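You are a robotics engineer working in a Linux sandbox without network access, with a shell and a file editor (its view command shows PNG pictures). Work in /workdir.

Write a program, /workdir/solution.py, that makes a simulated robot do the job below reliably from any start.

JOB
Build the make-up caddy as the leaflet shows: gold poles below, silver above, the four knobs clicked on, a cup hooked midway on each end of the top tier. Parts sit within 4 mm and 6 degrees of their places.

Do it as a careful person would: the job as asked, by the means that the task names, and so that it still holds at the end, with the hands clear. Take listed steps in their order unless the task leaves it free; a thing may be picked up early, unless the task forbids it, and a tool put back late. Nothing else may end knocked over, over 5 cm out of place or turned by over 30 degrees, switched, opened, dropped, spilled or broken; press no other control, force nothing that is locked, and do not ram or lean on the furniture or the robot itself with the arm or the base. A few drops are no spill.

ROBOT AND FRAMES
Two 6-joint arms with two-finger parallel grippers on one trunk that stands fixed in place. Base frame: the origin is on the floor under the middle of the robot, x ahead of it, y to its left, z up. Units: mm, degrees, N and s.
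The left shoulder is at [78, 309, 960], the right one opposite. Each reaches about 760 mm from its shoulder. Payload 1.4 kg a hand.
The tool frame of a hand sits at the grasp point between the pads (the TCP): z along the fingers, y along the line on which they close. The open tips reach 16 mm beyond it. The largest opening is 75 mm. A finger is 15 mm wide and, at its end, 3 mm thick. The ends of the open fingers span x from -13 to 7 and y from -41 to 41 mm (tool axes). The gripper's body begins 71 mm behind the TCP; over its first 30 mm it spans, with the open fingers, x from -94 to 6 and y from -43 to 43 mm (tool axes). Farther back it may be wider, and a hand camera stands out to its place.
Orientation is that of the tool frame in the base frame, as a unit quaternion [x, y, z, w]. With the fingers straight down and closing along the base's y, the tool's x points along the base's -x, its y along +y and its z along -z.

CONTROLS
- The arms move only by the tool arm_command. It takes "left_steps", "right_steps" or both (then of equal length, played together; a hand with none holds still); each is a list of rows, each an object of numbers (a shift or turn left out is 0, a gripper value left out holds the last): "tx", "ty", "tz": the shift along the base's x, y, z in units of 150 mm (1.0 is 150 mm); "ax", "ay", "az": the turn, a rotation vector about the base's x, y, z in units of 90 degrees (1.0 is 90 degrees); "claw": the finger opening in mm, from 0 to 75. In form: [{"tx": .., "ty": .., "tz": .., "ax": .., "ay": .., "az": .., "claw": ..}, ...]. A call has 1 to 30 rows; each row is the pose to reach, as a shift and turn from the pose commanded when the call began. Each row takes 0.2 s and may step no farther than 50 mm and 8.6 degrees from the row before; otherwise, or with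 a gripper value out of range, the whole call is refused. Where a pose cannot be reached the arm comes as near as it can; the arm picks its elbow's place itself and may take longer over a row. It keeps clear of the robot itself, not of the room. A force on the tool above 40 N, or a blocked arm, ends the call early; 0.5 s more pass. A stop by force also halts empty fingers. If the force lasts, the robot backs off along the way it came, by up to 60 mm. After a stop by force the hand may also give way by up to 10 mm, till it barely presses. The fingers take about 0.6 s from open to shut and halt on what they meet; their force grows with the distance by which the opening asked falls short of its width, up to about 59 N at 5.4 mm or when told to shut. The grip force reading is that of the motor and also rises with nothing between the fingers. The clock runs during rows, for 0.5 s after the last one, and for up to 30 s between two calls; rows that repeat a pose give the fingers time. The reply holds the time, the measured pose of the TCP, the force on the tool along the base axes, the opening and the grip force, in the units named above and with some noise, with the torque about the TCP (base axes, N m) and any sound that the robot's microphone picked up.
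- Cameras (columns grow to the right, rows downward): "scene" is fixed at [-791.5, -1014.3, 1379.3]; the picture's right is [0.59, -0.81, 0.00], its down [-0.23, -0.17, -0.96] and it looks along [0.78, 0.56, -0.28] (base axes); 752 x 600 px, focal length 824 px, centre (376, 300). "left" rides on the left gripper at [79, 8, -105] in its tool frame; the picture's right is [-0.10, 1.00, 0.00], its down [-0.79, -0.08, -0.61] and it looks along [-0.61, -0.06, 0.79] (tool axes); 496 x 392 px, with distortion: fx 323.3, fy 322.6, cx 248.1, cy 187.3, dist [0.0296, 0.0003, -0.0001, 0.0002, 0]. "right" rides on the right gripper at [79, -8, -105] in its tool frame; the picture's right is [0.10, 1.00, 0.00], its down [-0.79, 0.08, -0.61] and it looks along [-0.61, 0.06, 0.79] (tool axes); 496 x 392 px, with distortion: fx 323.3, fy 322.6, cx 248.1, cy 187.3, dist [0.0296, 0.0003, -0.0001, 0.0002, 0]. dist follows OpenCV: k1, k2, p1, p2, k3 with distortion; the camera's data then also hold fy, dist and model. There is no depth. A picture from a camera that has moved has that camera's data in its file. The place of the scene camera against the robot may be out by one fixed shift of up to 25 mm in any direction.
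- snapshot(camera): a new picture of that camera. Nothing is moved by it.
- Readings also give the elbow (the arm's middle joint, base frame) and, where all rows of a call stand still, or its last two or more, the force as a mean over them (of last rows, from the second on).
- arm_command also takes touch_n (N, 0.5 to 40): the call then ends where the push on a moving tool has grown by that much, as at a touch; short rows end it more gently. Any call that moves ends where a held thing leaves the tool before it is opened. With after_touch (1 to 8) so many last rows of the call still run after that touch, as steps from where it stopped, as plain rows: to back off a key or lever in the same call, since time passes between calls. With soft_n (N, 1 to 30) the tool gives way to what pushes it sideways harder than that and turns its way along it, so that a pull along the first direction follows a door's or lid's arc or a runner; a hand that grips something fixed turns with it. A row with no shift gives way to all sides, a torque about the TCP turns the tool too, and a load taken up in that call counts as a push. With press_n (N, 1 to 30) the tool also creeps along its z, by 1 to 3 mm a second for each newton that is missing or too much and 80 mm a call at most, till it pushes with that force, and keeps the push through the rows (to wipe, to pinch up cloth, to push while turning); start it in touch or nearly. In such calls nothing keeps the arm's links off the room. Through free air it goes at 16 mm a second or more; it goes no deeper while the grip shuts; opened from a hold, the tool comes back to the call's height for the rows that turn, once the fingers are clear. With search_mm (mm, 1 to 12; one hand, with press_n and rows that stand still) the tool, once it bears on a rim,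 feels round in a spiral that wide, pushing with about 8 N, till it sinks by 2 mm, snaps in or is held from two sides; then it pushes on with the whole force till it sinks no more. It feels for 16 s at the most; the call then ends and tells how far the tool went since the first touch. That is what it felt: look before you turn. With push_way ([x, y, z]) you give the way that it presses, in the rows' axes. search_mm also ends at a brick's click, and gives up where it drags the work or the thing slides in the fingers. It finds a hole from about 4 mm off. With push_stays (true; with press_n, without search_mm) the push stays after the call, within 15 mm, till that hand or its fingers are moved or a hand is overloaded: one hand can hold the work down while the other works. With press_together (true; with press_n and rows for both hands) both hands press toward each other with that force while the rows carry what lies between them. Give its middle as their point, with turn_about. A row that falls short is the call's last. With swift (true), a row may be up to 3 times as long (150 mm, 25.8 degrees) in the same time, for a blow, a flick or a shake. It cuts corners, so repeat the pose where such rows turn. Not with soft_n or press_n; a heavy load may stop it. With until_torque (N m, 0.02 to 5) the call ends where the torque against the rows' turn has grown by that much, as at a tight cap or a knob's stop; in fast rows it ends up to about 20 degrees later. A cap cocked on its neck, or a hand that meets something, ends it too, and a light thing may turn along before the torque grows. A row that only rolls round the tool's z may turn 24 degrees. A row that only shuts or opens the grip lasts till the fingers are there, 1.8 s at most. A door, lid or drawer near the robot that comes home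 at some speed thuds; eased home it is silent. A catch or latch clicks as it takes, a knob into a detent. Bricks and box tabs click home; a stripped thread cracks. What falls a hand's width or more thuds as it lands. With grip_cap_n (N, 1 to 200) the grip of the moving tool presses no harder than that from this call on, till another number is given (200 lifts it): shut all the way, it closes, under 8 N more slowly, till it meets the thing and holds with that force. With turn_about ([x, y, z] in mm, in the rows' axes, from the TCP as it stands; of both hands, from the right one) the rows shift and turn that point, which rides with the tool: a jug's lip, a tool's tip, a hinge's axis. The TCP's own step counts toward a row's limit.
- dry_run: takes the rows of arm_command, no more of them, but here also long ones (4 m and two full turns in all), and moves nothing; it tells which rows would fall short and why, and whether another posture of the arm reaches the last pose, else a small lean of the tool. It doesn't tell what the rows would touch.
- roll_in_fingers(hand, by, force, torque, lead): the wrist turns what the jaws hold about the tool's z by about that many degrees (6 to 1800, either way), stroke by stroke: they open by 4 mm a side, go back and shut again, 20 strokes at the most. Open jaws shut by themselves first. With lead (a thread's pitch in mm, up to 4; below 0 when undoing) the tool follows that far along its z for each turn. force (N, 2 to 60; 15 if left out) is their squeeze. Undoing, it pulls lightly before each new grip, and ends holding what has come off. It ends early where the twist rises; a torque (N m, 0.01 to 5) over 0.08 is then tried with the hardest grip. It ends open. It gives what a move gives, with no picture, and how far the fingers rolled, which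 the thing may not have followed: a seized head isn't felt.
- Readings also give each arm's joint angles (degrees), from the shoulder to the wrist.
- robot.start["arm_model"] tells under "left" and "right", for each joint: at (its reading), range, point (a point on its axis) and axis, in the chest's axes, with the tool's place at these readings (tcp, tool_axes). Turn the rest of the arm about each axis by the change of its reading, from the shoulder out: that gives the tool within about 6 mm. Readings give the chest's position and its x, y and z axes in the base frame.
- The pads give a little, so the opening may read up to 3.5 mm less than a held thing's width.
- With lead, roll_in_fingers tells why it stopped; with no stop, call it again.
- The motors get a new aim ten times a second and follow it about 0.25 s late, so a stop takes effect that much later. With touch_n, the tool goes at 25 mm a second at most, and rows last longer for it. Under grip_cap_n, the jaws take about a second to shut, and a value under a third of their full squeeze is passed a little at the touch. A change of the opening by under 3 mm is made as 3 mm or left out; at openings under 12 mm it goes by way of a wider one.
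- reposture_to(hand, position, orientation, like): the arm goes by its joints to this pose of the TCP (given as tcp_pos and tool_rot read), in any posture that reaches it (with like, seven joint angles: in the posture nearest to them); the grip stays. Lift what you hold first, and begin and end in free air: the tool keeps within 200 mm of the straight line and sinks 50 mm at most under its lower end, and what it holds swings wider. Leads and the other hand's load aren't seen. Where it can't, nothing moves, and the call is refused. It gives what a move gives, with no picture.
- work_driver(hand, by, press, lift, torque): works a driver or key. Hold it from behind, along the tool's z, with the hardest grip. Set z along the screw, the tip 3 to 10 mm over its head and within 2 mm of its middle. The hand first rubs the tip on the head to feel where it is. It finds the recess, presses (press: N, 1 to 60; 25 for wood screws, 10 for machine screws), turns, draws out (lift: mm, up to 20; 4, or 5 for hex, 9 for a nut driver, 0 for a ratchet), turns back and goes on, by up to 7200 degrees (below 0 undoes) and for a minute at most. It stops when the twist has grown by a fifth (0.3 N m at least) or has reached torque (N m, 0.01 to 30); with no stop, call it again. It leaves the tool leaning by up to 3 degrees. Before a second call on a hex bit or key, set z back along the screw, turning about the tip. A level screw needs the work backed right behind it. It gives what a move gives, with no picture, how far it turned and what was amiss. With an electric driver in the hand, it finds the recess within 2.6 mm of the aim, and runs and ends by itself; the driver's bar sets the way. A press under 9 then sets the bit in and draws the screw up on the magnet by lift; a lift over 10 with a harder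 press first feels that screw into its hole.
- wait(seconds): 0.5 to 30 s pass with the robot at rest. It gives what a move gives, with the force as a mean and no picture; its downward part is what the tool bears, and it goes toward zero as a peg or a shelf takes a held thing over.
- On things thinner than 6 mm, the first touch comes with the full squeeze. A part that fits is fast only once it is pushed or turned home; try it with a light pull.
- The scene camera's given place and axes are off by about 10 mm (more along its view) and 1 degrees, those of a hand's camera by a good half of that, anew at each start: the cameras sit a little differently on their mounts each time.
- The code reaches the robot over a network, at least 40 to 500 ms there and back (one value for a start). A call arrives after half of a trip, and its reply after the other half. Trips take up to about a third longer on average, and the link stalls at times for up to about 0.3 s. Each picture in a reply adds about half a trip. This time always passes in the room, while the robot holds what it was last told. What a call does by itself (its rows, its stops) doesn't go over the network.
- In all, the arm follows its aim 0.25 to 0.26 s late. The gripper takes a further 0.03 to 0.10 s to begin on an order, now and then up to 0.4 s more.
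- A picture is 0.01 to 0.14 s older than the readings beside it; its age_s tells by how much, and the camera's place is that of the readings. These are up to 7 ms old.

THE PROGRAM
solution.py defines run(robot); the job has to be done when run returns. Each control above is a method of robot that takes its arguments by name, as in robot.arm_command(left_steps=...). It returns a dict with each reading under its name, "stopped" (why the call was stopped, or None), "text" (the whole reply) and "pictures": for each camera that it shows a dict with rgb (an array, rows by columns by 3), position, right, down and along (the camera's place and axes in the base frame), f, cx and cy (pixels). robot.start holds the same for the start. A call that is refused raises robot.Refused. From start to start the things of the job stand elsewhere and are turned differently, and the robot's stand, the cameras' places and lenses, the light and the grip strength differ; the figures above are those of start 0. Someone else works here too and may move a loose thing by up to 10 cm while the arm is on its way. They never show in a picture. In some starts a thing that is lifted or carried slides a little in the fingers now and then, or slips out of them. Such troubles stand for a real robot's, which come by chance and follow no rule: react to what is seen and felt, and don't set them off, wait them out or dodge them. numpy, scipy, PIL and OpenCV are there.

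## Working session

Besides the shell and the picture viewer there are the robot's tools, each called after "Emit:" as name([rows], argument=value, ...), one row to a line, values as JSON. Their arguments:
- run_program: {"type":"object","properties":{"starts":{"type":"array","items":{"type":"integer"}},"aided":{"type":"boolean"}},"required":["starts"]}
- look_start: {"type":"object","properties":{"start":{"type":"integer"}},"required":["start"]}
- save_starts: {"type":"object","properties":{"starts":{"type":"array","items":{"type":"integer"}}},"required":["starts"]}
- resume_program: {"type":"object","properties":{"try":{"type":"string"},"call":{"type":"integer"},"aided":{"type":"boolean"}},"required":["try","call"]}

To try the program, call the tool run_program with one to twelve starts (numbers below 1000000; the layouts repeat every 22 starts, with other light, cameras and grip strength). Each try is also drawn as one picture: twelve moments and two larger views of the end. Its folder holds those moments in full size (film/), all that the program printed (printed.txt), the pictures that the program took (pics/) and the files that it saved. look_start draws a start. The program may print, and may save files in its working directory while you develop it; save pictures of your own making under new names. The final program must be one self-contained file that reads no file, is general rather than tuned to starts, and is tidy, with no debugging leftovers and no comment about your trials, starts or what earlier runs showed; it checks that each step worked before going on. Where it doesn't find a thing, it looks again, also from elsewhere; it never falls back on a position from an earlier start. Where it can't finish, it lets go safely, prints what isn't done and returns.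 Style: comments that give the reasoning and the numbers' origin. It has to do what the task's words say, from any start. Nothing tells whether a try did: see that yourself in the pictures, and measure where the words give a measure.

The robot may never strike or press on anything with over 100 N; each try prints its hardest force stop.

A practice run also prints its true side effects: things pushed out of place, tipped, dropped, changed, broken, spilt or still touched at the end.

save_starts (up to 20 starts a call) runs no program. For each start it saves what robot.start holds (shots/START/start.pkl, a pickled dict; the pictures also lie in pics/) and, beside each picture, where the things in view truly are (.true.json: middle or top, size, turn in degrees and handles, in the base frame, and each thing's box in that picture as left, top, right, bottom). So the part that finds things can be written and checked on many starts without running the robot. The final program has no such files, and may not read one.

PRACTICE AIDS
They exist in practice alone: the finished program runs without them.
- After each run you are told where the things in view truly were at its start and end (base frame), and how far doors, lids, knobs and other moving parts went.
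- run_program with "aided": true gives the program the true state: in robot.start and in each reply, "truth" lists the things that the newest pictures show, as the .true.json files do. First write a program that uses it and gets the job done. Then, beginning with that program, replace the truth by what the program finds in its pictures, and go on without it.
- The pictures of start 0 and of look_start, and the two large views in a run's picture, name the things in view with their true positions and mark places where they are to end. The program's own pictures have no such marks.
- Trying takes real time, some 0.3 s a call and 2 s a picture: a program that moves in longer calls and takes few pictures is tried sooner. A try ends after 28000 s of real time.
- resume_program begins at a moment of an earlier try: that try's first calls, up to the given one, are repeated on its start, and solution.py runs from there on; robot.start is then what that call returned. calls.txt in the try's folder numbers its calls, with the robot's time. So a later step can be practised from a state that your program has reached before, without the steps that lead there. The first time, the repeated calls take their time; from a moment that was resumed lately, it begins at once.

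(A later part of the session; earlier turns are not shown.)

```bash
cd /workdir; cat dev/src/40_vision.py dev/src/50_finding.py
```

```text
# ------------------------------------------------------------------------------------- pictures

class View:
    """A hand camera's picture, with the chain that poses the camera and what the arms hide in it."""

    def __init__(self, picture, balance, chain, blocks):
        self.chain = chain
        self.height, self.width = picture["rgb"].shape[:2]
        self.f, self.c = np.array([picture["f"], picture["fy"]]), np.array([picture["cx"], picture["cy"]])
        self.k1 = picture["dist"][0]
        self.rgb = picture["rgb"] * balance
        self.soft, self.chroma = cv2.GaussianBlur(self.rgb, (0, 0), 0.8), chroma(self.rgb)
        self.free_depth = np.full((self.height, self.width), 1e4, np.float32)
        to_camera = inverse(self.T)
        for corners in (apply(to_camera, block) for block in blocks):
            if norm(corners.mean(0)) > 35:          # not this camera's own housing
                self.cover(corners)
        # Their own edges must not be taken for a part's, so the arms hide 3 px more all round.
        self.free_depth = cv2.erode(self.free_depth, np.ones((7, 7), np.uint8))

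    @property
    def T(self):
        return end_of(self.chain)

    def cover(self, corners):
        a, b = np.array(list(itertools.combinations(corners, 2))).transpose(1, 0, 2)
        cloud = np.concatenate([a + t * (b - a) for t in np.linspace(0, 1, 9)])
        cloud = cloud[cloud[:, Z] > 8]
        if len(cloud) > 2:
            mask = np.zeros(self.free_depth.shape, np.uint8)
            cv2.fillConvexPoly(mask, cv2.convexHull(self.pixels(cloud).round().astype(np.int32)), 1)
            self.free_depth[mask > 0] = np.minimum(self.free_depth[mask > 0], cloud[:, Z].min())

    def pixels(self, seen):
        """Where points in the camera's frame show. Of the distortion only k1 amounts to anything."""
        xy = seen[..., :2] / np.maximum(seen[..., 2:], 1)
        return self.c + self.f * xy * (1 + self.k1 * np.minimum((xy * xy).sum(-1, keepdims=True), 1.5))

    def rays(self, pixels):
        xy = (pixels - self.c) / self.f
        return np.c_[xy / (1 + self.k1 * (xy * xy).sum(-1, keepdims=True)), np.ones(len(xy))]

    def shows(self, pixels, depth):
        column, row = np.moveaxis(pixels.round().astype(int), -1, 0)
        inside = (column > 3) & (row > 3) & (column < self.width - 4) & (row < self.height - 4) & (depth > 20)
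        return inside & (depth < self.free_depth[row * inside, column * inside])


def sample(image, pixels):
    pixels = pixels.astype(np.float32)
    return cv2.remap(image, pixels[..., 0], pixels[..., 1], cv2.INTER_LINEAR, borderMode=cv2.BORDER_REPLICATE)


def chroma(rgb):
    """Red and blue against green, as logarithms: shade does not change them."""
    soft = cv2.GaussianBlur(rgb, (0, 0), 1.0) + 8
    return np.log(soft[..., 0] / soft[..., 1]), np.log(soft[..., 2] / soft[..., 1])


def white_balance(pictures):
    """Gains that take out a camera's colour cast: the bright, nearly grey pixels are table and wall."""
    rgb = np.concatenate([picture["rgb"] for picture in pictures]).astype(np.float32)
    (red, blue), light = chroma(rgb), rgb.mean(2)
    grey = (light > np.percentile(light, 60)) & (light < 250) & (abs(red) < 0.25) & (abs(blue) < 0.3)
    return np.exp(np.float32([-np.median(red[grey]), 0, -np.median(blue[grey]) - 0.05]))


# -------------------------------------------------------------- matching outlines to pictures

CLEAR = 0.08        # a step of this share of the light is a sure edge
CHANCE = 0.35       # the share of a misplaced outline that still meets some edge


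def front_triangles(shape, seen_pose):
    faces = shape.faces[shape.facing(inverse(seen_pose)[:3, 3])]
    return apply(seen_pose, shape.points)[np.r_[faces[:, [0, 1, 2]], faces[:, [0, 2, 3]]]]


def behind(triangles, points):
    """Which points lie over 1 mm behind one of the triangles; all in the camera's frame."""
    a, b, c = triangles.transpose(1, 0, 2)
    rays, inside = points.astype(np.float32), True
    for p, q in ((a, b), (b, c), (c, a)):
        inside = inside & (rays @ cross(p, q).T.astype(np.float32) < 0)
    i, j = np.nonzero(inside)
    normal = cross(b[j] - a[j], c[j] - a[j])
    share = (normal * a[j]).sum(1) / (normal * points[i]).sum(1)
    hidden = np.zeros(len(points), bool)
    hidden[i[(1 - share) * norm(points[i]) > 1]] = True
    return hidden


class Sighting:
    """The edge points that one thing should show in one view, and the edges found near them."""

    def __init__(self, view, thing, seen_pose, own_triangles, other_triangles):
        self.view, self.thing, shape = view, thing, thing.kind.shape
        front = shape.facing(inverse(seen_pose)[:3, 3])
        start, end, face, other_face, shows_as = shape.edges.T
        rim = front[face] != front[other_face]
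        corners = apply(seen_pose, shape.points)
        used = np.flatnonzero(rim | ((shows_as > 0) & front[face]))
        # One point every 3 px or so; the long outlines need fewer.
        a, b = corners[start[used]], corners[end[used]]
        depth = np.maximum((a[:, Z] + b[:, Z]) / 2, shape.radius)
        length = np.minimum(norm(view.pixels(a) - view.pixels(b)), norm(a - b) * view.f[0] / depth)
        marks = np.arange(1.5, length.sum(), np.clip(shape.radius / 25, 3, 6))
        k = np.searchsorted(np.cumsum(length), marks)
        points = a[k] + ((np.cumsum(length)[k] - marks) / length[k])[:, None] * (b - a)[k]
        pixels, edge = view.pixels(points), used[k]
        along = unit(view.pixels(points + 0.5 * unit(b - a)[k]) - pixels)
        across = np.c_[-along[:, 1], along[:, 0]]
        outward = across * np.where(front[face[edge]], 1, -1)[:, None]
        keep = view.shows(pixels, points[:, Z])
        keep[keep] = ~behind(np.concatenate([own_triangles, *other_triangles]), points[keep])
        outline = keep & rim[edge]
        outline[outline] = ~behind(own_triangles, 3000 * view.rays((pixels + 2 * outward)[outline]))
        keep &= outline | (shows_as[edge] > 0)
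        self.points = apply(inverse(seen_pose), points[keep])
        self.pixels, self.depth = pixels[keep], points[keep, Z]
        self.normals = np.where(outline[:, None], outward, across)[keep]
        self.shows_as = np.where(outline, OUTLINE, shows_as[edge])[keep]

    def strength(self, rise, level, shows_as):
        """How much the rises in colour along the normals look like the expected edges, as a share of the light."""
        brighter = rise.mean(2)
        strength = np.sqrt(brighter ** 2 + 2 * ((rise - brighter[..., None]) ** 2).sum(2))
        strength[shows_as == BORE] = brighter[shows_as == BORE]
        outline, colour = shows_as == OUTLINE, self.thing.kind.colour
        if colour is GOLDEN:        # metal is nearly black at its rim, so its tint counts rather than its light
            inside, outside = ((rgb @ colour) / (rgb.mean(2) + 3) for rgb in (level - rise / 2, level + rise / 2))
            strength[outline] *= np.clip((inside - outside)[outline] / 0.4, 0.2, 1)
        elif colour:
            strength[outline] = -rise[outline] @ colour
        return strength / (level.mean(2) + 25)

    def votes(self, motions):
        """For each motion of the thing, how many more of its points then lie near edges than by chance."""
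        every = len(self.points) // 40 + 1
        seen = apply(inverse(self.view.T) @ motions @ self.thing.T, self.points[::every]).swapaxes(0, 1)
        pixels, normals = self.view.pixels(seen), self.normals[::every, None]
        before, after = (sample(self.view.soft, pixels + k * normals) for k in (-1.5, 1.5))
        clear = np.clip(self.strength(after - before, (after + before) / 2, self.shows_as[::every]) / CLEAR, 0, 1)
        return every * ((clear - CHANCE) * self.view.shows(pixels, seen[..., Z])).sum(0)

    def search(self, reach):
        """Finds for each point the likeliest edge within `reach` px along its normal."""
        half = int(max(2, reach / 2.5))                 # the filter's half width, in half pixels
        offsets = np.arange(-2 * math.ceil(reach) - half - 2, 2 * math.ceil(reach) + half + 3) / 2
        line = self.pixels[:, None] + offsets[:, None] * self.normals[:, None]
        along = (self.normals[:, ::-1] * [-1.2, 1.2])[:, None]
        profile = sum(sample(self.view.rgb, line + k * along) for k in (-1, 0, 1)) / 3
        sums = np.cumsum(np.pad(profile, ((0, 0), (1, 0), (0, 0))), 1)
        before, after = sums[:, half:-half - 1] - sums[:, :-2 * half - 1], sums[:, 2 * half + 1:] - sums[:, half + 1:-half]
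        offsets, line = offsets[half:-half], line[:, half:-half]
        strength = self.strength((after - before) / half, profile[:, half:-half], self.shows_as)
        left, middle, right = strength[:, :-2], strength[:, 1:-1], strength[:, 2:]
        peak = (middle >= left) & (middle > right) & (middle > 0.018)       # above the grain
        peak &= self.view.shows(line[:, 1:-1], self.depth[:, None])
        merit = peak * np.minimum(middle, 0.15) * np.exp(-0.5 * (offsets[1:-1] / (0.6 * reach)) ** 2)
        best = np.arange(len(merit)), merit.argmax(1)
        curve = np.minimum(left[best] - 2 * middle[best] + right[best], -1e-9)
        offset = offsets[1:-1][best[1]] + np.clip(0.25 * (left[best] - right[best]) / curve, -0.5, 0.5)
        self.found = self.pixels + offset[:, None] * self.normals
        self.weights = peak[best] * np.minimum(middle[best] / CLEAR, 1)
        self.reach = reach

    def geometry(self, belief):
        """The points in the camera's frame, their pixels' slopes by a twist of the thing, and its slope."""
        (camera, J_camera), (T, J_thing) = belief.follow(self.view.chain), belief.follow(self.thing.chain())
        seen_pose = inverse(camera) @ T
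        seen = apply(seen_pose, self.points)
        scaled = self.normals * self.view.f / seen[:, Z:]
        slope = np.c_[scaled, -(scaled * seen[:, :Z]).sum(1) / seen[:, Z]] @ seen_pose[:3, :3]
        slope = np.c_[slope, np.radians(cross(self.points, slope))]
        return seen, slope, adjoint(inverse(T)) @ (J_thing - J_camera)

    def doubt(self, belief):
        """By how many pixels the points may be off (one standard deviation)."""
        _, slope, J = self.geometry(belief)
        return np.sqrt(np.percentile(((slope @ (J @ belief.P @ J.T)) * slope).sum(1), 80) + 1e-9)

    def evidence(self, belief, tolerance):
        """The normal equations that this sighting adds. Points beyond the tolerance fade out."""
        seen, slope, J = self.geometry(belief)
        miss = ((self.view.pixels(seen) - self.found) * self.normals).sum(1)
        self.hits = (abs(miss) < 1.0) * np.minimum(2 * self.weights, 1)
        weights = self.weights / (1 + (miss / tolerance) ** 2) ** 2 / tolerance ** 2
        # Neighbouring points share their errors, so no sighting counts as more than 40 of them.
        weights *= min(1, 40 / (self.weights.sum() + 1e-9))
        # Blur makes outlines swell or shrink by some 0.25 px; that is solved for and dropped.
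        slope = np.c_[slope, self.shows_as == OUTLINE]
        H, g = slope.T @ (slope * weights[:, None]), slope.T @ (weights * miss)
        swell = H[:6, 6] / (H[6, 6] + 0.25 ** -2)
        return J.T @ (H[:6, :6] - np.outer(swell, H[6, :6])) @ J, J.T @ (g[:6] - swell * g[6])


def sightings(view, things, wanted):
    """The sightings of the wanted things; `things` maps all that may hide them to their poses."""
    order, seen_poses = list(things), inverse(view.T) @ np.array(list(things.values()))
    middles = np.array([apply(T, thing.kind.shape.middle) for thing, T in zip(order, seen_poses)])
    sizes = np.arcsin(np.minimum(1, [thing.kind.shape.radius for thing in order] / norm(middles)))
    triangles = functools.cache(lambda k: front_triangles(order[k].kind.shape, seen_poses[k]))
    found = []
    for k in np.flatnonzero(np.arccos(unit(middles)[:, Z]) - sizes < 0.8):      # half the picture's diagonal
        if order[k] in wanted:
            near = np.flatnonzero(np.arccos(unit(middles) @ unit(middles[k])) < sizes + sizes[k])
            others = [triangles(j) for j in near if j != k and order[j].kind is not MAT]
            found.append(Sighting(view, order[k], seen_poses[k], triangles(k), others))
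    return [s for s in found if len(s.points) >= 6]


def fit(belief, views, things, wanted, widest=30):
    """An iterated Kalman update by the outlines of the wanted things. The search for edges begins as
    wide as the doubt asks and narrows to 2 px. Gives the last sightings."""
    before, size = [g.T for g in belief.guesses], len(belief.P)
    change, limit, doubts = np.zeros(size), widest / 0.7, {}
    while True:
        poses = {thing: thing.T for thing in things}
        seen = [s for view in views for s in sightings(view, poses, wanted)]
        for s in seen:
            if (s.view, s.thing) not in doubts:
                doubts[s.view, s.thing] = 2 + 2.5 * s.doubt(belief)
        if not seen:
            return seen
        last = limit == 2
        limit = max(2, min(limit * 0.7, max(doubts.values())))
        for s in seen:
            s.search(min(limit, doubts[s.view, s.thing]))
        for narrowing in (1.0, 0.6, 0.4):
            H, g = map(sum, zip(*(s.evidence(belief, max(0.8, narrowing * s.reach)) for s in seen)))
            gain = np.eye(size) + belief.P @ H
            change = np.linalg.solve(gain, belief.P @ (H @ change - g))
            for guess, T in zip(belief.guesses, before):
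                guess.T = T @ twist(change[guess.slot])
        if last:
            P = np.linalg.solve(gain, belief.P)
            belief.P = (P + P.T) / 2
            return seen


def agreement(seen, *things):
    """The share of the things' edge points that lie on edges, and how many points there are."""
    hits = np.concatenate([[]] + [s.hits for s in seen if s.thing in things])
    return hits.sum() / max(len(hits), 1), len(hits)
# ------------------------------------------------------------------------------- finding parts

CELL = 2.0          # the overhead maps' mm per cell


def colour_mask(view, colour):
    """Where the picture has a kind's colour. The limits lie midway between the kit's colours."""
    red, blue = view.chroma
    if colour is PINK:
        return (red > 0.2) & (blue > -0.07)
    if colour is GOLDEN:
        return (red > -0.15) & (blue < -0.5)
    return (red < -0.12) & (blue < -0.09)


def silhouette(view, thing):
    mask = np.zeros((view.height, view.width), np.uint8)
    seen = apply(inverse(view.T) @ thing.T, thing.kind.shape.points)
    if (seen[:, Z] > 20).sum() > 2:
        cv2.fillConvexPoly(mask, cv2.convexHull(view.pixels(seen[seen[:, Z] > 20]).round().astype(np.int32)), 1)
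    return mask


def grown(mask, pixels):
    return cv2.dilate(mask, cv2.getStructuringElement(cv2.MORPH_ELLIPSE, (2 * pixels + 1,) * 2))


def overhead(views, kind, cells, known):
    """What the views show at these cells of a level plane, as a mean over the views. What really lies
    in the plane adds up; the rest smears out. For a coloured kind it is the share of views that show
    the colour. For the others it is the edges, as complex numbers that turn twice as fast as they do."""
    total, count = 0, 0
    for view in views:
        seen = apply(inverse(view.T), cells)
        pixels = view.pixels(seen)
        valid = view.shows(pixels, seen[..., Z])
        alike = [silhouette(view, thing) for thing in known if thing.kind.colour is kind.colour]
        if alike:
            valid &= sample(grown(np.max(alike, 0), 3), pixels) == 0
        if kind.colour:
            value = sample(colour_mask(view, kind.colour).astype(np.float32), pixels)
        else:
            down, across = np.gradient(np.log(sample(view.rgb.mean(2), pixels) + 20))
            slope = down + 1j * across
            value = slope ** 2 / (abs(slope) ** 2 + 0.03 ** 2)
        total, count = total + value * valid, count + valid
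    return total / (count + 0.5)


def template(kind, T):
    """What `overhead` gives for a part at pose T above the origin."""
    half = int((kind.shape.radius + 14) / CELL)
    inside = np.zeros((2 * half + 1,) * 2, np.uint8)
    cells = apply(T, kind.shape.points)[:, [Y, X]] / CELL + half
    cv2.fillConvexPoly(inside, cv2.convexHull((cells * 16).astype(np.int32)), 1, shift=4)
    if kind.colour:
        ring = cv2.dilate(inside, np.ones((11, 11))) - cv2.dilate(inside, np.ones((3, 3)))
        return inside / inside.sum() - ring / ring.sum()
    down, across = np.gradient(cv2.GaussianBlur(inside.astype(float), (0, 0), 1.2))
    edges = (down + 1j * across) ** 2
    return edges / abs(edges).sum()


def resting_poses(kind):
    """The ways a part can rest on a level top, with its middle above the origin."""
    turns = [np.eye(4)]
    if kind in (GOLD, SILVER):
        turns.append(turn(Y, 90))
    if kind is KNOB:        # on its ball and the end of its stem
        turns.insert(0, turn(Y, 90 - math.degrees(math.asin((BALL_RADIUS - STEM_RADIUS) / BALL_HEIGHT))))
    if kind is CUP:
        turns += [turn(Y, -90), turn(X, 90), turn(X, -90), turn(Y, math.degrees(math.atan2(LIP_END, HOOK_X - CUP_X)))]
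    poses = []
    for T in turns:
        x, y, _ = apply(T, kind.shape.middle)
        poses.append(shift(-x, -y, 0 if kind is BASE else -apply(T, kind.shape.points)[:, Z].min()) @ T)
    return poses


def correlate(image, kernel):
    parts = (np.real, np.imag) if np.iscomplexobj(image) else (np.real,)
    return sum(cv2.filter2D(part(image).astype(np.float32), -1, part(kernel).astype(np.float32),
                            borderType=cv2.BORDER_CONSTANT) for part in parts)


def rough_poses(views, kind, xs, ys, floor, known):
    """Yields the likeliest places of a part that rests on this floor within the two ranges, each
    as a list of poses to try."""
    xs, ys, rests = np.arange(*xs, CELL), np.arange(*ys, CELL), resting_poses(kind)
    yaws = np.arange(0, 180, 4 if kind in (BASE, TIER) else 10)
    scores, best_yaws, maps = [], [], {}
    for rest in rests:
        heights = apply(rest, kind.shape.points)[:, Z]
        level = 8 * round((heights.max() if kind is TIER else (heights.min() + heights.max()) / 2) / 8)
        if level not in maps:
            cells = np.stack(np.meshgrid(xs, ys, [floor + level], indexing="ij"), -1)[:, :, 0]
            maps[level] = overhead(views, kind, cells, known) ** (3 if kind.colour else 1)
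        by_yaw = np.array([correlate(maps[level], template(kind, turn(Z, yaw) @ rest)) for yaw in yaws])
        scores.append(by_yaw.max(0))
        best_yaws.append(yaws[by_yaw.argmax(0)])
    # The maps tell little of which way round a small part lies; the outlines decide that.
    spins = (0,) if kind in (BASE, TIER) else (0, 180) if kind in (GOLD, SILVER) else (0, 90, 180, 270)
    best, gap = np.max(scores, 0), int(0.8 * kind.shape.radius / CELL)
    while best.max() > 0.05:
        i, j = np.unravel_index(best.argmax(), best.shape)
        yield [shift(xs[i], ys[j], floor) @ turn(Z, yaw[i, j] + spin) @ rest
               for rest, score, yaw in zip(rests, scores, best_yaws) if score[i, j] > 0.6 * best[i, j]
               for spin in spins]
        best[max(i - gap, 0):i + gap + 1, max(j - gap, 0):j + gap + 1] = 0


def colour_agreement(views, thing, others):
    """How well a thing's silhouette and the patch of its colour overlap, other things apart."""
    shared = total = 0
    for view in views:
        inside = silhouette(view, thing)
        counted = (grown(inside, 6) > 0) & (view.free_depth > norm(thing.middle - view.T[:3, 3]))
        if not counted.any():
            continue
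        for other in others:
            if other.kind is not MAT and (other.kind.colour is PINK or other.kind in (GOLD, SILVER)) and (
                    norm(other.middle - thing.middle) < 130 + other.kind.shape.radius):
                counted &= grown(silhouette(view, other), 2) == 0
        coloured, inside = colour_mask(view, thing.kind.colour or GREEN)[counted], inside[counted] > 0
        if thing.kind.colour:
            shared, total = shared + (coloured & inside).sum(), total + (coloured | inside).sum()
        else:
            shared, total = shared + (~coloured & inside).sum(), total + inside.sum()
    return shared / max(total, 1) if thing.kind is not SILVER else 1      # silver mirrors the mat


def match(views, kind, T, known, covariance):
    """Fits a part from pose T on, with the cameras held nearly fixed. Gives (merit from 0 to 1, pose)."""
    belief, middle, views = Belief(), shift(*kind.shape.middle), [copy.copy(view) for view in views]
    for view in views:
        view.chain = [view.T, Guess(belief, np.eye(4), spread(0.6, 0.1))]
    pivot = Thing(belief, kind, None, shift(*(T @ middle)[:3, 3]), covariance)
    thing = Thing(belief, kind, pivot, inverse(pivot.T) @ T, spread(0, 0))
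    share, count = agreement(fit(belief, views, known + [thing], [thing]), thing)
    if any(norm(thing.middle - other.middle) < min(0.6 * min(kind.shape.radius, other.kind.shape.radius), 20 + 50 * (
            kind in (BASE, TIER))) for other in known if other.kind.shape.radius < 1.5 * kind.shape.radius):
        return 0, thing.T
    return share * count / (count + 10) * colour_agreement(views, thing, known), thing.T


def best_match(views, kind, poses, known, covariance):
    """Tries all the poses on the four nearest views that show the place, and the best two on eight."""
    def distance(view):
        seen = apply(inverse(view.T) @ poses[0], kind.shape.middle)
        return norm(seen) + 1000 * (not view.shows(view.pixels(seen), seen[Z]))

    views = sorted(views, key=distance)
    for count in (4, 8):
        results = sorted((match(views[:count], kind, T, known, covariance) for T in poses), key=lambda r: -r[0])
        poses = [T for _, T in results[:2]]
    return results[0]


def rough_mat(views):
    """The mat lies about square to the robot; this finds the place that covers the most green."""
    xs, ys = np.arange(100, 1000, 10.0), np.arange(-800, 800, 10.0)
    cells = np.stack(np.meshgrid(xs, ys, [MAT_TOP], indexing="ij"), -1)[:, :, 0]
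    green = np.minimum(overhead(views, MAT, cells, []), 0.6).astype(np.float32)
    covered = cv2.boxFilter(green, -1, (int(MAT_Y / 5) + 1, int(MAT_X / 5) + 1), borderType=cv2.BORDER_CONSTANT)
    i, j = np.unravel_index(covered.argmax(), covered.shape)
    return shift(xs[i], ys[j], MAT_TOP) if covered.max() > 0.15 else None
```

```bash
cd /workdir; cat dev/src/60_arm.py dev/src/70_planning.py
```

```text
# ----------------------------------------------------------------------------------------- arms

SLOP = spread((1.5, 1.1, 1.1), 0.25)        # what fixed joint errors leave unexplained from posture to posture
# Measured by pressing on a fixed thing: N m a radian for each joint, and the mm a newton by which
# the arm bends beyond what its motors read.
JOINT_STIFFNESS, FLEX = np.array([400, 400, 600, 13, 10.5, 10]), 0.35


class Arm:
    """One arm's readings, and the guesses that lead from them to where its tool really is."""

    def __init__(self, belief, name):
        self.name, self.side = name, SIDES[name]
        sizes = (0.5, 1.0, 1.0, 2.5, 2.5, 2.5)          # the task: mostly 2 to 6 degrees in all
        self.errors = [Guess(belief, np.eye(4), spread(0, np.eye(3)[axis] * size))
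                       for axis, size in zip(JOINT_AXES, sizes)]
        self.slop = Guess(belief, np.eye(4), SLOP)
        self.mount = Guess(belief, camera_mount(self.side), spread(6, 0.45))
        self.reading, self.q, self.width, self.force = None, None, 75.0, np.zeros(3)
        self.bias = np.zeros(3)                         # its camera's places count from a zero up to 1 mm off
        self.opening, self.way_up = 75.0, None          # while down at a part: how wide to open, where to rise to
        self.sent = None                                # while it presses: where the command has got to
        self.balance, self.lens = None, None            # its camera's colour gains, and a view of the open hand

    def read(self, T):
        """Takes a new reading of the tool. The slop changes wholly over some 150 mm or 30 degrees."""
        if self.reading is not None:
            step = step_between(self.reading, T)
            share = math.exp(-norm(step[:3]) / 300 - norm(step[3:]) / 60)
            self.slop.fade(share)
            self.slop.loosen((1 - share ** 2) * SLOP)
            self.slop.T = twist(share * untwist(self.slop.T))
        self.reading, self.q = T, backward(self.side, T)

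    def links(self, q):
        return [link for pair in zip(link_steps(self.side, q), self.errors) for link in pair] + [FLANGE_TO_TOOL]

    def chain(self):
        return self.links(self.q) + [self.slop]

    @property
    def T(self):
        return end_of(self.chain())

    @property
    def offsets(self):
        """True joint angles minus read ones."""
        return np.array([untwist(error.T)[3 + axis] for error, axis in zip(self.errors, JOINT_AXES)])

    def joints_for(self, T):
        """The read joint angles at which the real tool is at T."""
        return backward(self.side, T @ inverse(self.slop.T)) - self.offsets

    def reading_for(self, T):
        return forward(self.side, self.joints_for(T))

    def lead_for(self, newtons):
        """By what step the command must lead the tool for it to press straight down that much harder."""
        frames = link_frames(self.side, self.q)
        torques = [T[:3, axis] @ cross(frames[-1][:3, 3] - T[:3, 3], np.array([0, 0, -newtons / 1000]))
                   for T, axis in zip(frames, JOINT_AXES)]
        ahead = forward(self.side, self.q + np.degrees(torques / JOINT_STIFFNESS))
        return step_between(self.reading, shift(z=-FLEX * newtons) @ ahead)

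    def blocks(self):
        frames = link_frames(self.side, self.q + self.offsets)[:-1] + [self.T]
        return [apply(frames[link], corners) for link, corners in arm_blocks(self.side, self.width)]
# ------------------------------------------------------------------------------------- planning

RANDOM = np.random.default_rng(1)
FAR = 25.0                                                  # clearances beyond this are all alike
SWING = np.array([10, 10, 8, 4.5, 3.5, 2])                  # mm that a degree of each joint moves the hand
DECK_EDGE, DECK_TOP = 175.0, 857.0                          # the deck that the arms stand on
DECK = shift(DECK_EDGE - 100, 0, DECK_TOP - 32), (100, 425, 32)         # boxes: their middle and half sizes
TRUNK = shift(0, 0, 1300), (60, 60, 500)
# The leaflet's easel stands behind the mat's right half; this is a box around it in the mat's frame.
LEAFLET = shift(397, -327, 120) @ turn(Z, -77), (220, 106, 145)


def ball_centres(arm, q, width, load=None):
    """Centres and radii of an arm's balls at read joint angles; `load` adds points in the tool frame."""
    balls = arm_balls(arm.side, round(width))
    if load is not None:
        balls = np.r_[balls, np.c_[np.full(len(load), 6), load, np.zeros(len(load))]]
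    frames = link_frames(arm.side, q + arm.offsets)
    centres = np.empty(q.shape[:-1] + (len(balls), 3))
    for link in set(balls[:, 0]):
        centres[..., balls[:, 0] == link, :] = apply(frames[int(link)], balls[balls[:, 0] == link, 1:4])
    return centres, balls[:, 4] + 3 * (balls[:, 4] > 14)    # the big balls are the rougher fit


def arm_cloud(arm, q, width, load=None):
    """Points round an arm. The robot holds the other one back up to 23 mm before the balls meet; 13 mm
    of that are added here, and every plan keeps at least 13 more."""
    centres, radii = ball_centres(arm, q, width, load)
    big = radii > 7
    return np.r_[centres[~big], (centres[big, None] + (radii[big, None, None] + 13) * BALL).reshape(-1, 3)]


def box_distance(points, T, half_sizes):
    beyond = abs(apply(inverse(T), points)) - half_sizes
    return norm(np.maximum(beyond, 0)) + np.minimum(beyond.max(-1), 0)


class Space:
    """What must not be touched: points on the things, the mat, the table and a few boxes."""

    def __init__(self, mat, clouds, floor=MAT_TOP - MAT_THICKNESS):
        self.mat, self.clouds, self.floor = mat, clouds, floor
        self.tree = cKDTree(np.concatenate([np.zeros((1, 3)), *clouds]), balanced_tree=False, compact_nodes=False)

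    def plus(self, *clouds):
        return Space(self.mat, [*self.clouds, *clouds], self.floor)

    def tree_distance(self, centres, radii):
        """From each ball to the nearest of the points."""
        radii, gaps = np.broadcast_to(radii, centres.shape[:-1]), np.zeros(centres.shape[:-1])
        for group in (radii < 14, radii >= 14):
            gaps[group] = self.tree.query(centres[group], distance_upper_bound=FAR + radii[group].max(initial=0))[0]
        return np.minimum(gaps - radii, FAR)

    def distance(self, centres, radii):
        """From each ball to the nearest thing."""
        boxes = DECK, TRUNK, (self.mat @ LEAFLET[0], LEAFLET[1])
        return np.minimum(self.tree_distance(centres, radii), np.min([box_distance(centres, *b) for b in boxes], 0) - radii)

    def height(self, centres, radii=0.0):
        """From each ball to the mat or the table."""
        above_mat = box_distance(centres, self.mat @ shift(z=-50), (MAT_X, MAT_Y, 50))
        return np.minimum(above_mat, centres[..., Z] - self.floor) - radii

    def gaps(self, arm, q, width, load=None):
        """An arm's clearance, and how far it stays above parts that may lie where they are not known to be."""
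        centres, radii = ball_centres(arm, q, width, load)
        return np.stack([np.minimum(self.distance(centres, radii), self.height(centres, radii)).min(-1),
                         (centres[..., Z] - radii).min(-1) - MAT_TOP - BASE_RIM + 5], -1)

    def clearance(self, arm, q, width, load=None):
        return self.gaps(arm, q, width, load)[..., 0]


def straight(a, b, spacing):
    return a + np.linspace(0, 1, int(norm((b - a) * SWING) / spacing) + 2)[:, None] * (b - a)


def find_path(arm, space, goal, load=None, room=15.0):
    """The joint angles at the corners of a short free way to the goal, or None. It is a random
    roadmap whose legs are checked only when the shortest way uses them."""
    ends = np.array([arm.q, goal])
    at_ends = space.gaps(arm, ends, arm.width, load)

    def free(q):
        # Near an end that is itself tight, the way only has to widen as it leaves.
        needed = (at_ends - 1 + 0.1 * norm((q[:, None] - ends) * SWING)[..., None]).min(1)
        return (space.gaps(arm, q, arm.width, load) >= np.minimum(needed, room)).all(-1)

    if free(straight(*ends, 12)).all():
        return ends
    for count in (150, 600):
        up, back = grid((40, 90, 150), (0, 60, 140))
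        tools = forward(arm.side, ends)[:, None]
        away = unit((tools[..., :3, 3] - shoulder(arm.side)) * [1, 1, 0]) * back[:, None]
        raised = backward(arm.side, shift(-away[..., X], -away[..., Y], up) @ tools).reshape(-1, 6)
        scatter = RANDOM.normal(size=(count, 6)) * [25, 25, 25, 25, 15, 20] * RANDOM.uniform(0.2, 1.3, (count, 1))
        nodes = np.r_[raised, ends[0] + RANDOM.uniform(0, 1, (count, 1)) * (ends[1] - ends[0]) + scatter]
        nodes = nodes[joint_margin(nodes) > 3]
        nodes = np.r_[ends, nodes[free(nodes)]]
        lengths, checked = norm((nodes[:, None] - nodes) * SWING) + 40, set()
        while len(checked) < count:
            previous = dijkstra(lengths, indices=1, return_predecessors=True)[1]
            if previous[0] < 0:
                break
            way = [0]
            while way[-1] != 1:
                way.append(previous[way[-1]])
            for leg in set(itertools.pairwise(way)) - checked:
                checked.add(leg)
                if not free(straight(*nodes[list(leg)], 12)).all():
                    lengths[leg] = lengths[leg[::-1]] = 0           # no leg
                    break
            else:
                return nodes[way]
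    return None


def viewpoints(arm, space, targets, distances, tilts, wanted=150, count=3000):
    """Random free postures whose camera faces one of the targets. While too few turn up, the ranges
    of distance and tilt widen. Gives joints and cameras."""
    def between(low, high):
        return RANDOM.uniform(low, high, count)

    mount, joints = arm.mount.T, np.zeros((0, 6))
    for wider in range(0, 32, 4):
        tools = pointing(between(-150, 150), between(tilts[0] - wider, tilts[1] + wider))
        cameras = tools @ mount @ turn(Z, between(-20, 20))
        cameras[:, :3, 3] = targets[RANDOM.integers(len(targets), size=count)]
        # The target shows just beyond the fingertips, where the picture is free all across.
        ray = unit(np.c_[between(-0.1, 0.1), between(-0.25, -0.1), np.ones(count)])
        ray *= between(distances[0], distances[1] + 4 * wider)[:, None]
        q = backward(arm.side, cameras @ shift(*-ray.T) @ inverse(mount)) - arm.offsets
        q = q[joint_margin(q) > 6][:600]
        joints = np.r_[joints, q[space.clearance(arm, q, 75) > 20]]
        if len(joints) >= wanted:
            break
    return joints, forward(arm.side, joints + arm.offsets) @ mount


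def line_of_sight(space, cameras, targets, short_of):
    """For each camera and target, whether the way between is free until so many mm before the target."""
    toward = cameras[:, None, :3, 3] - targets
    points = targets[:, None] + unit(toward)[:, :, None] * np.arange(short_of, 260, 8.0)[:, None]
    beyond = np.arange(short_of, 260, 8.0) > norm(toward)[..., None]
    return ((space.tree.query(points, distance_upper_bound=6)[0] > 5) | beyond).all(-1)


# --------------------------------------------------------------------------------------- grasps

Grasp = collections.namedtuple("Grasp", "T width opening cost")     # T: the tool in the part's frame
Move = collections.namedtuple("Move", "cost thing arm grasp start goal")
SLACK = 2.5         # mm or degrees of the planned margins that may be used up once a part is in the hand
HOVER = {BASE: 45, TIER: 45, GOLD: 70, SILVER: 60, KNOB: 45, CUP: 50}       # the fingers are then clear above it


def finger_drop(tilt):
    """How far the fingertips' lowest corner lies under the TCP."""
    return 16 * math.cos(math.radians(tilt)) + 7 * abs(math.sin(math.radians(tilt)))


@functools.cache
def grasps_of(kind, makeshift=False):
    """The ways to hold a part. For round parts, `likenesses` supplies the turn about their axis.
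    Makeshift grasps only serve to get a small part out of a tight or far place."""
    found = []
    if kind in (GOLD, SILVER):
        top = GOLD_SHOULDER if kind is GOLD else SILVER_SHOULDER
        holds = (14, 3, 5, 0), (28, 3, 10, 0.3), (28, 0, 12.5, 0.8)        # the last is for a pole that lies
        for (below, across, depth, cost), tilt in itertools.product(holds, range(-140, 141, 10)):
            found.append(Grasp(shift(z=top - below) @ pointing(0, tilt) @ shift(across, 0, -depth), 14, 34,
                               cost + abs(abs(tilt) - 40) / 100))
    if kind is KNOB:        # by the ball, near the tips, since the ball lies only 10 mm above the table
        for tilt, (depth, opening, cost) in itertools.product(range(-150, 151, 6), ((10, 35, 0), (12.5, 29, 1))):
            found.append(Grasp(shift(z=BALL_HEIGHT) @ pointing(0, tilt) @ shift(1, 0, -depth), 21, opening, cost))
    if kind is KNOB and makeshift:      # askew by the ball, or from the ball to the stem's end
        lying = resting_poses(KNOB)[0]
        ball, end = apply(lying, [[0, 0, BALL_HEIGHT], [0, 0, 0]])
        for heading, tilt, roll in itertools.product(range(0, 360, 15), (-30, 0, 20, 35, 44, 50, 53, 56), (0, -18, 18)):
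            tool = pointing(heading, tilt) @ turn(Z, roll) @ shift(1, 0, -12.5)
            reach = abs((end - ball) @ tool[:3, Y])
            middle, width = (ball, 21) if reach < 19 else (ball + 0.35 * (end - ball), 12 + reach)
            if roll == 0 or tilt > 45:
                found.append(Grasp(inverse(lying) @ shift(*middle) @ tool, round(width), 33 if reach < 19 else 48, 2 + abs(roll) / 18))
    if kind in (BASE, TIER):        # by a wall, as deep as the floor allows
        for heading, tilt in itertools.product((0, 90, 180, 270), (-30, -15, 0, 15, 30, 40, 50, 58)):
            out, length = (TRAY_Y, TRAY_X) if heading % 180 == 0 else (TRAY_X, TRAY_Y)
            for side, along in itertools.product((1, -1), (0, -15, 15) + (-35, 35, -55) * (length == TRAY_X)):
                z = (BASE_RIM if kind is BASE else TIER_RIM) - 18 + finger_drop(tilt)
                found.append(Grasp(turn(Z, heading) @ shift(along, side * (out - WALL / 2), z) @ pointing(0, tilt),
                                   WALL, 22, abs(along) / 50 + out / 200))
    if kind is CUP:
        for way, tilt in itertools.product((0, 180), range(-120, 121, 10)):
            z, tool = CUP_RIM - 17 + finger_drop(tilt), turn(Z, way) @ pointing(0, tilt)
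            found.append(Grasp(shift(-3, 0, 26) @ tool @ shift(z=-4), 2 * CUP_Y, 64, 0.3))                 # across it
            if abs(tilt) <= 60:
                found.append(Grasp(shift(1.4 - CUP_X, 0, z) @ turn(Z, 90) @ tool, WALL, 20, 0.2))     # by a wall
                found += [Grasp(shift(-3, s * (CUP_Y - 1.4), z) @ tool, WALL, 20, 0.6) for s in (1, -1)]
    if kind is CUP and makeshift:       # across it either way, over the hook's lip too, and a little askew
        for way, askew, tilt in itertools.product(range(0, 360, 90), (0, -8, 8), (45, 50, 54, 58, 61, 64)):
            x, z, width = (-3, 30, 2 * CUP_Y) if way % 180 == 0 else ((HOOK_X - CUP_X) / 2, 37, HOOK_X + CUP_X)
            found.append(Grasp(shift(x, 0, z) @ pointing(way + askew, tilt) @ shift(z=-6), width + abs(askew) / 6, 66,
                               2 + abs(askew) / 4))
    own = cKDTree(kind.skin)

    def fits(grasp):
        balls = arm_balls(0, grasp.opening)
        balls = balls[balls[:, 0] == 6]
        return (own.query(apply(grasp.T, balls[:, 1:4]))[0] - balls[:, 4] - 8 * (balls[:, 4] > 14)).min() > 3

    return [grasp for grasp in found if fits(grasp)]


def likenesses(kind, T, leans=(0, -12, 12, -24, 24)):
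    """The poses that look the same as T. A lying round part keeps only those with y about level."""
    if kind is CUP:
        return T[None]
    if kind in (BASE, TIER):
        return T @ turn(Z, [0, 180])
    if T[Z, Z] > 0.85:
        return T @ turn(Z, np.arange(0, 360, 15))
    return T @ turn(Z, math.degrees(math.atan2(T[Z, Y], T[Z, X])) + np.add(*grid((0, 180), leans)))


def grasp_costs(arm, space, kind, grasps, poses, wanted=True, slack=0):
    """For each pose and grasp, how awkward it is to come straight down to it; infinite if impossible."""
    tools = poses[:, None] @ np.array([g.T for g in grasps])
    q = backward(arm.side, shift(z=np.array([0, 0.4, 1]) * HOVER[kind])[:, None, None] @ tools) - arm.offsets
    margin = joint_margin(q).min(0) + slack
    # Fingers that point back to their own side put the wrist where the other hand has to watch from.
    costs = 4 * np.exp(-abs(margin) / 6) + 2.5 * np.maximum(arm.side * tools[..., Y, Z], 0)
    # Nearly level fingers press badly, since the wrist is the softest joint.
    tilt = np.degrees(np.arccos(np.clip(-tools[..., Z, Z], -1, 1)))
    costs += np.maximum(tilt - 60, 0) / 8
    costs[(margin < 3) | (tilt > 72 + 4 * slack) | ~np.array(wanted)] = np.inf
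    for opening, level in itertools.product({g.opening for g in grasps}, q):
        chosen = np.isfinite(costs) & [g.opening == opening for g in grasps]
        if chosen.any():
            balls = ball_centres(arm, level[chosen], opening)
            gap, height = space.distance(*balls).min(-1) + slack, space.height(*balls).min(-1) + slack + 1
            costs[chosen] += np.where((gap > 1) & (height > 0), 2 * np.exp(-abs(gap) / 4) + np.exp(-abs(height) / 1.5), np.inf)
    return costs


def best_of(arm, space, kind, grasps, T, slack=0):
    """For each grasp, its least cost among T's likenesses, and that likeness."""
    poses = likenesses(kind, T)
    costs = grasp_costs(arm, space, kind, grasps, poses, slack=slack)
    return costs.min(0), poses[costs.argmin(0)]


def present_grasp(thing):
    return Grasp(inverse(thing.guess.T), thing.parent.width, thing.parent.opening, 0)


def ways_to_hold(arms, thing, space, whim=0, makeshift=False):
    """For each arm that can: the grasps, their costs, the likenesses they take, and the slack allowed
    later on. A part in the hand has just its grasp. `whim` adds chance to the costs."""
    if thing.parent in arms:
        return [(thing.parent, [present_grasp(thing)], np.zeros(1), [thing.T], SLACK)]
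    grasps, ways = grasps_of(thing.kind, makeshift), []
    for arm in arms:
        costs, starts = best_of(arm, space, thing.kind, grasps, thing.T)
        ways.append((arm, grasps, costs + [g.cost for g in grasps] + RANDOM.uniform(0, whim, len(grasps)), starts, 0))
    return ways


def direct_move(ways, thing, goal, space):
    """The best way to bring a thing to the goal without changing the grasp."""
    moves = []
    for arm, grasps, picks, starts, slack in ways:
        puts, goals = best_of(arm, space, thing.kind, grasps, goal, slack)
        # A hand that reaches across the middle leaves the other one no room to watch.
        puts += np.maximum(-arm.side * (goals @ np.array([g.T for g in grasps]))[:, Y, 3], 0) / 100
        k = (picks + puts).argmin()
        moves.append(Move(picks[k] + puts[k], thing, arm, grasps[k], starts[k], goals[k]))
    return min(moves, key=lambda move: move.cost)


def detour(arms, ways, thing, goal, spots, space, later_space):
    """The best move to one of the resting spots, from which a second move reaches the goal."""
    kind = thing.kind
    poses = np.array([likenesses(kind, spot, [0]) for spot in spots])

    def at_spots(arm, room, grasps, other_end, slack=0):
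        wanted = other_end <= min(np.sort(other_end)[:25].max(), 1e3)
        return (grasp_costs(arm, room, kind, grasps, poses.reshape(-1, 4, 4), wanted, slack) + other_end).reshape(len(spots), -1)

    # Where no second move is in sight, a spot nearer to the goal is still a gain.
    seconds, moves = 30 + norm(spots[:, :3, 3] - goal[:3, 3]) / 20, []
    for arm in arms:
        puts = best_of(arm, later_space, kind, grasps_of(kind), goal)[0] + [g.cost for g in grasps_of(kind)]
        seconds = np.minimum(seconds, at_spots(arm, later_space, grasps_of(kind), puts).min(1))
    for arm, grasps, picks, starts, slack in ways:
        costs = at_spots(arm, space, grasps, picks, slack) + seconds[:, None]
        spot, likeness, k = np.unravel_index(costs.argmin(), (*poses.shape[:2], len(grasps)))
        moves.append(Move(costs.min(), thing, arm, grasps[k], starts[k], poses[spot, likeness]))
    return min(moves, key=lambda move: move.cost)


def last_resort(thing, spots, space):
    """For a part that sits askew in the fingers: the move that brings it lowest over one of the spots,
    however it is then turned."""
    arm, kind, grasp = thing.parent, thing.kind, present_grasp(thing)
    spots = np.repeat(spots[:, :3, 3], 8, axis=0)
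    tools = pointing(RANDOM.uniform(-90, 90, len(spots)), RANDOM.uniform(-30, 60, len(spots)))
    points = np.r_[apply(thing.guess.T, kind.shape.points), box((-13, 7), (-20, 20), (0, 16))]      # and the fingertips
    x, y, z = apply(tools @ thing.guess.T, kind.shape.middle).T
    lift = 1 - apply(tools, points)[..., Z].min(1)
    goals = shift(spots[:, X] - x, spots[:, Y] - y, space.mat[Z, 3] + lift) @ tools @ thing.guess.T
    costs = 60 + z + lift + grasp_costs(arm, space, kind, [grasp], goals, slack=SLACK)[:, 0]
    return Move(costs.min(), thing, arm, grasp, thing.T, goals[costs.argmin()])
```

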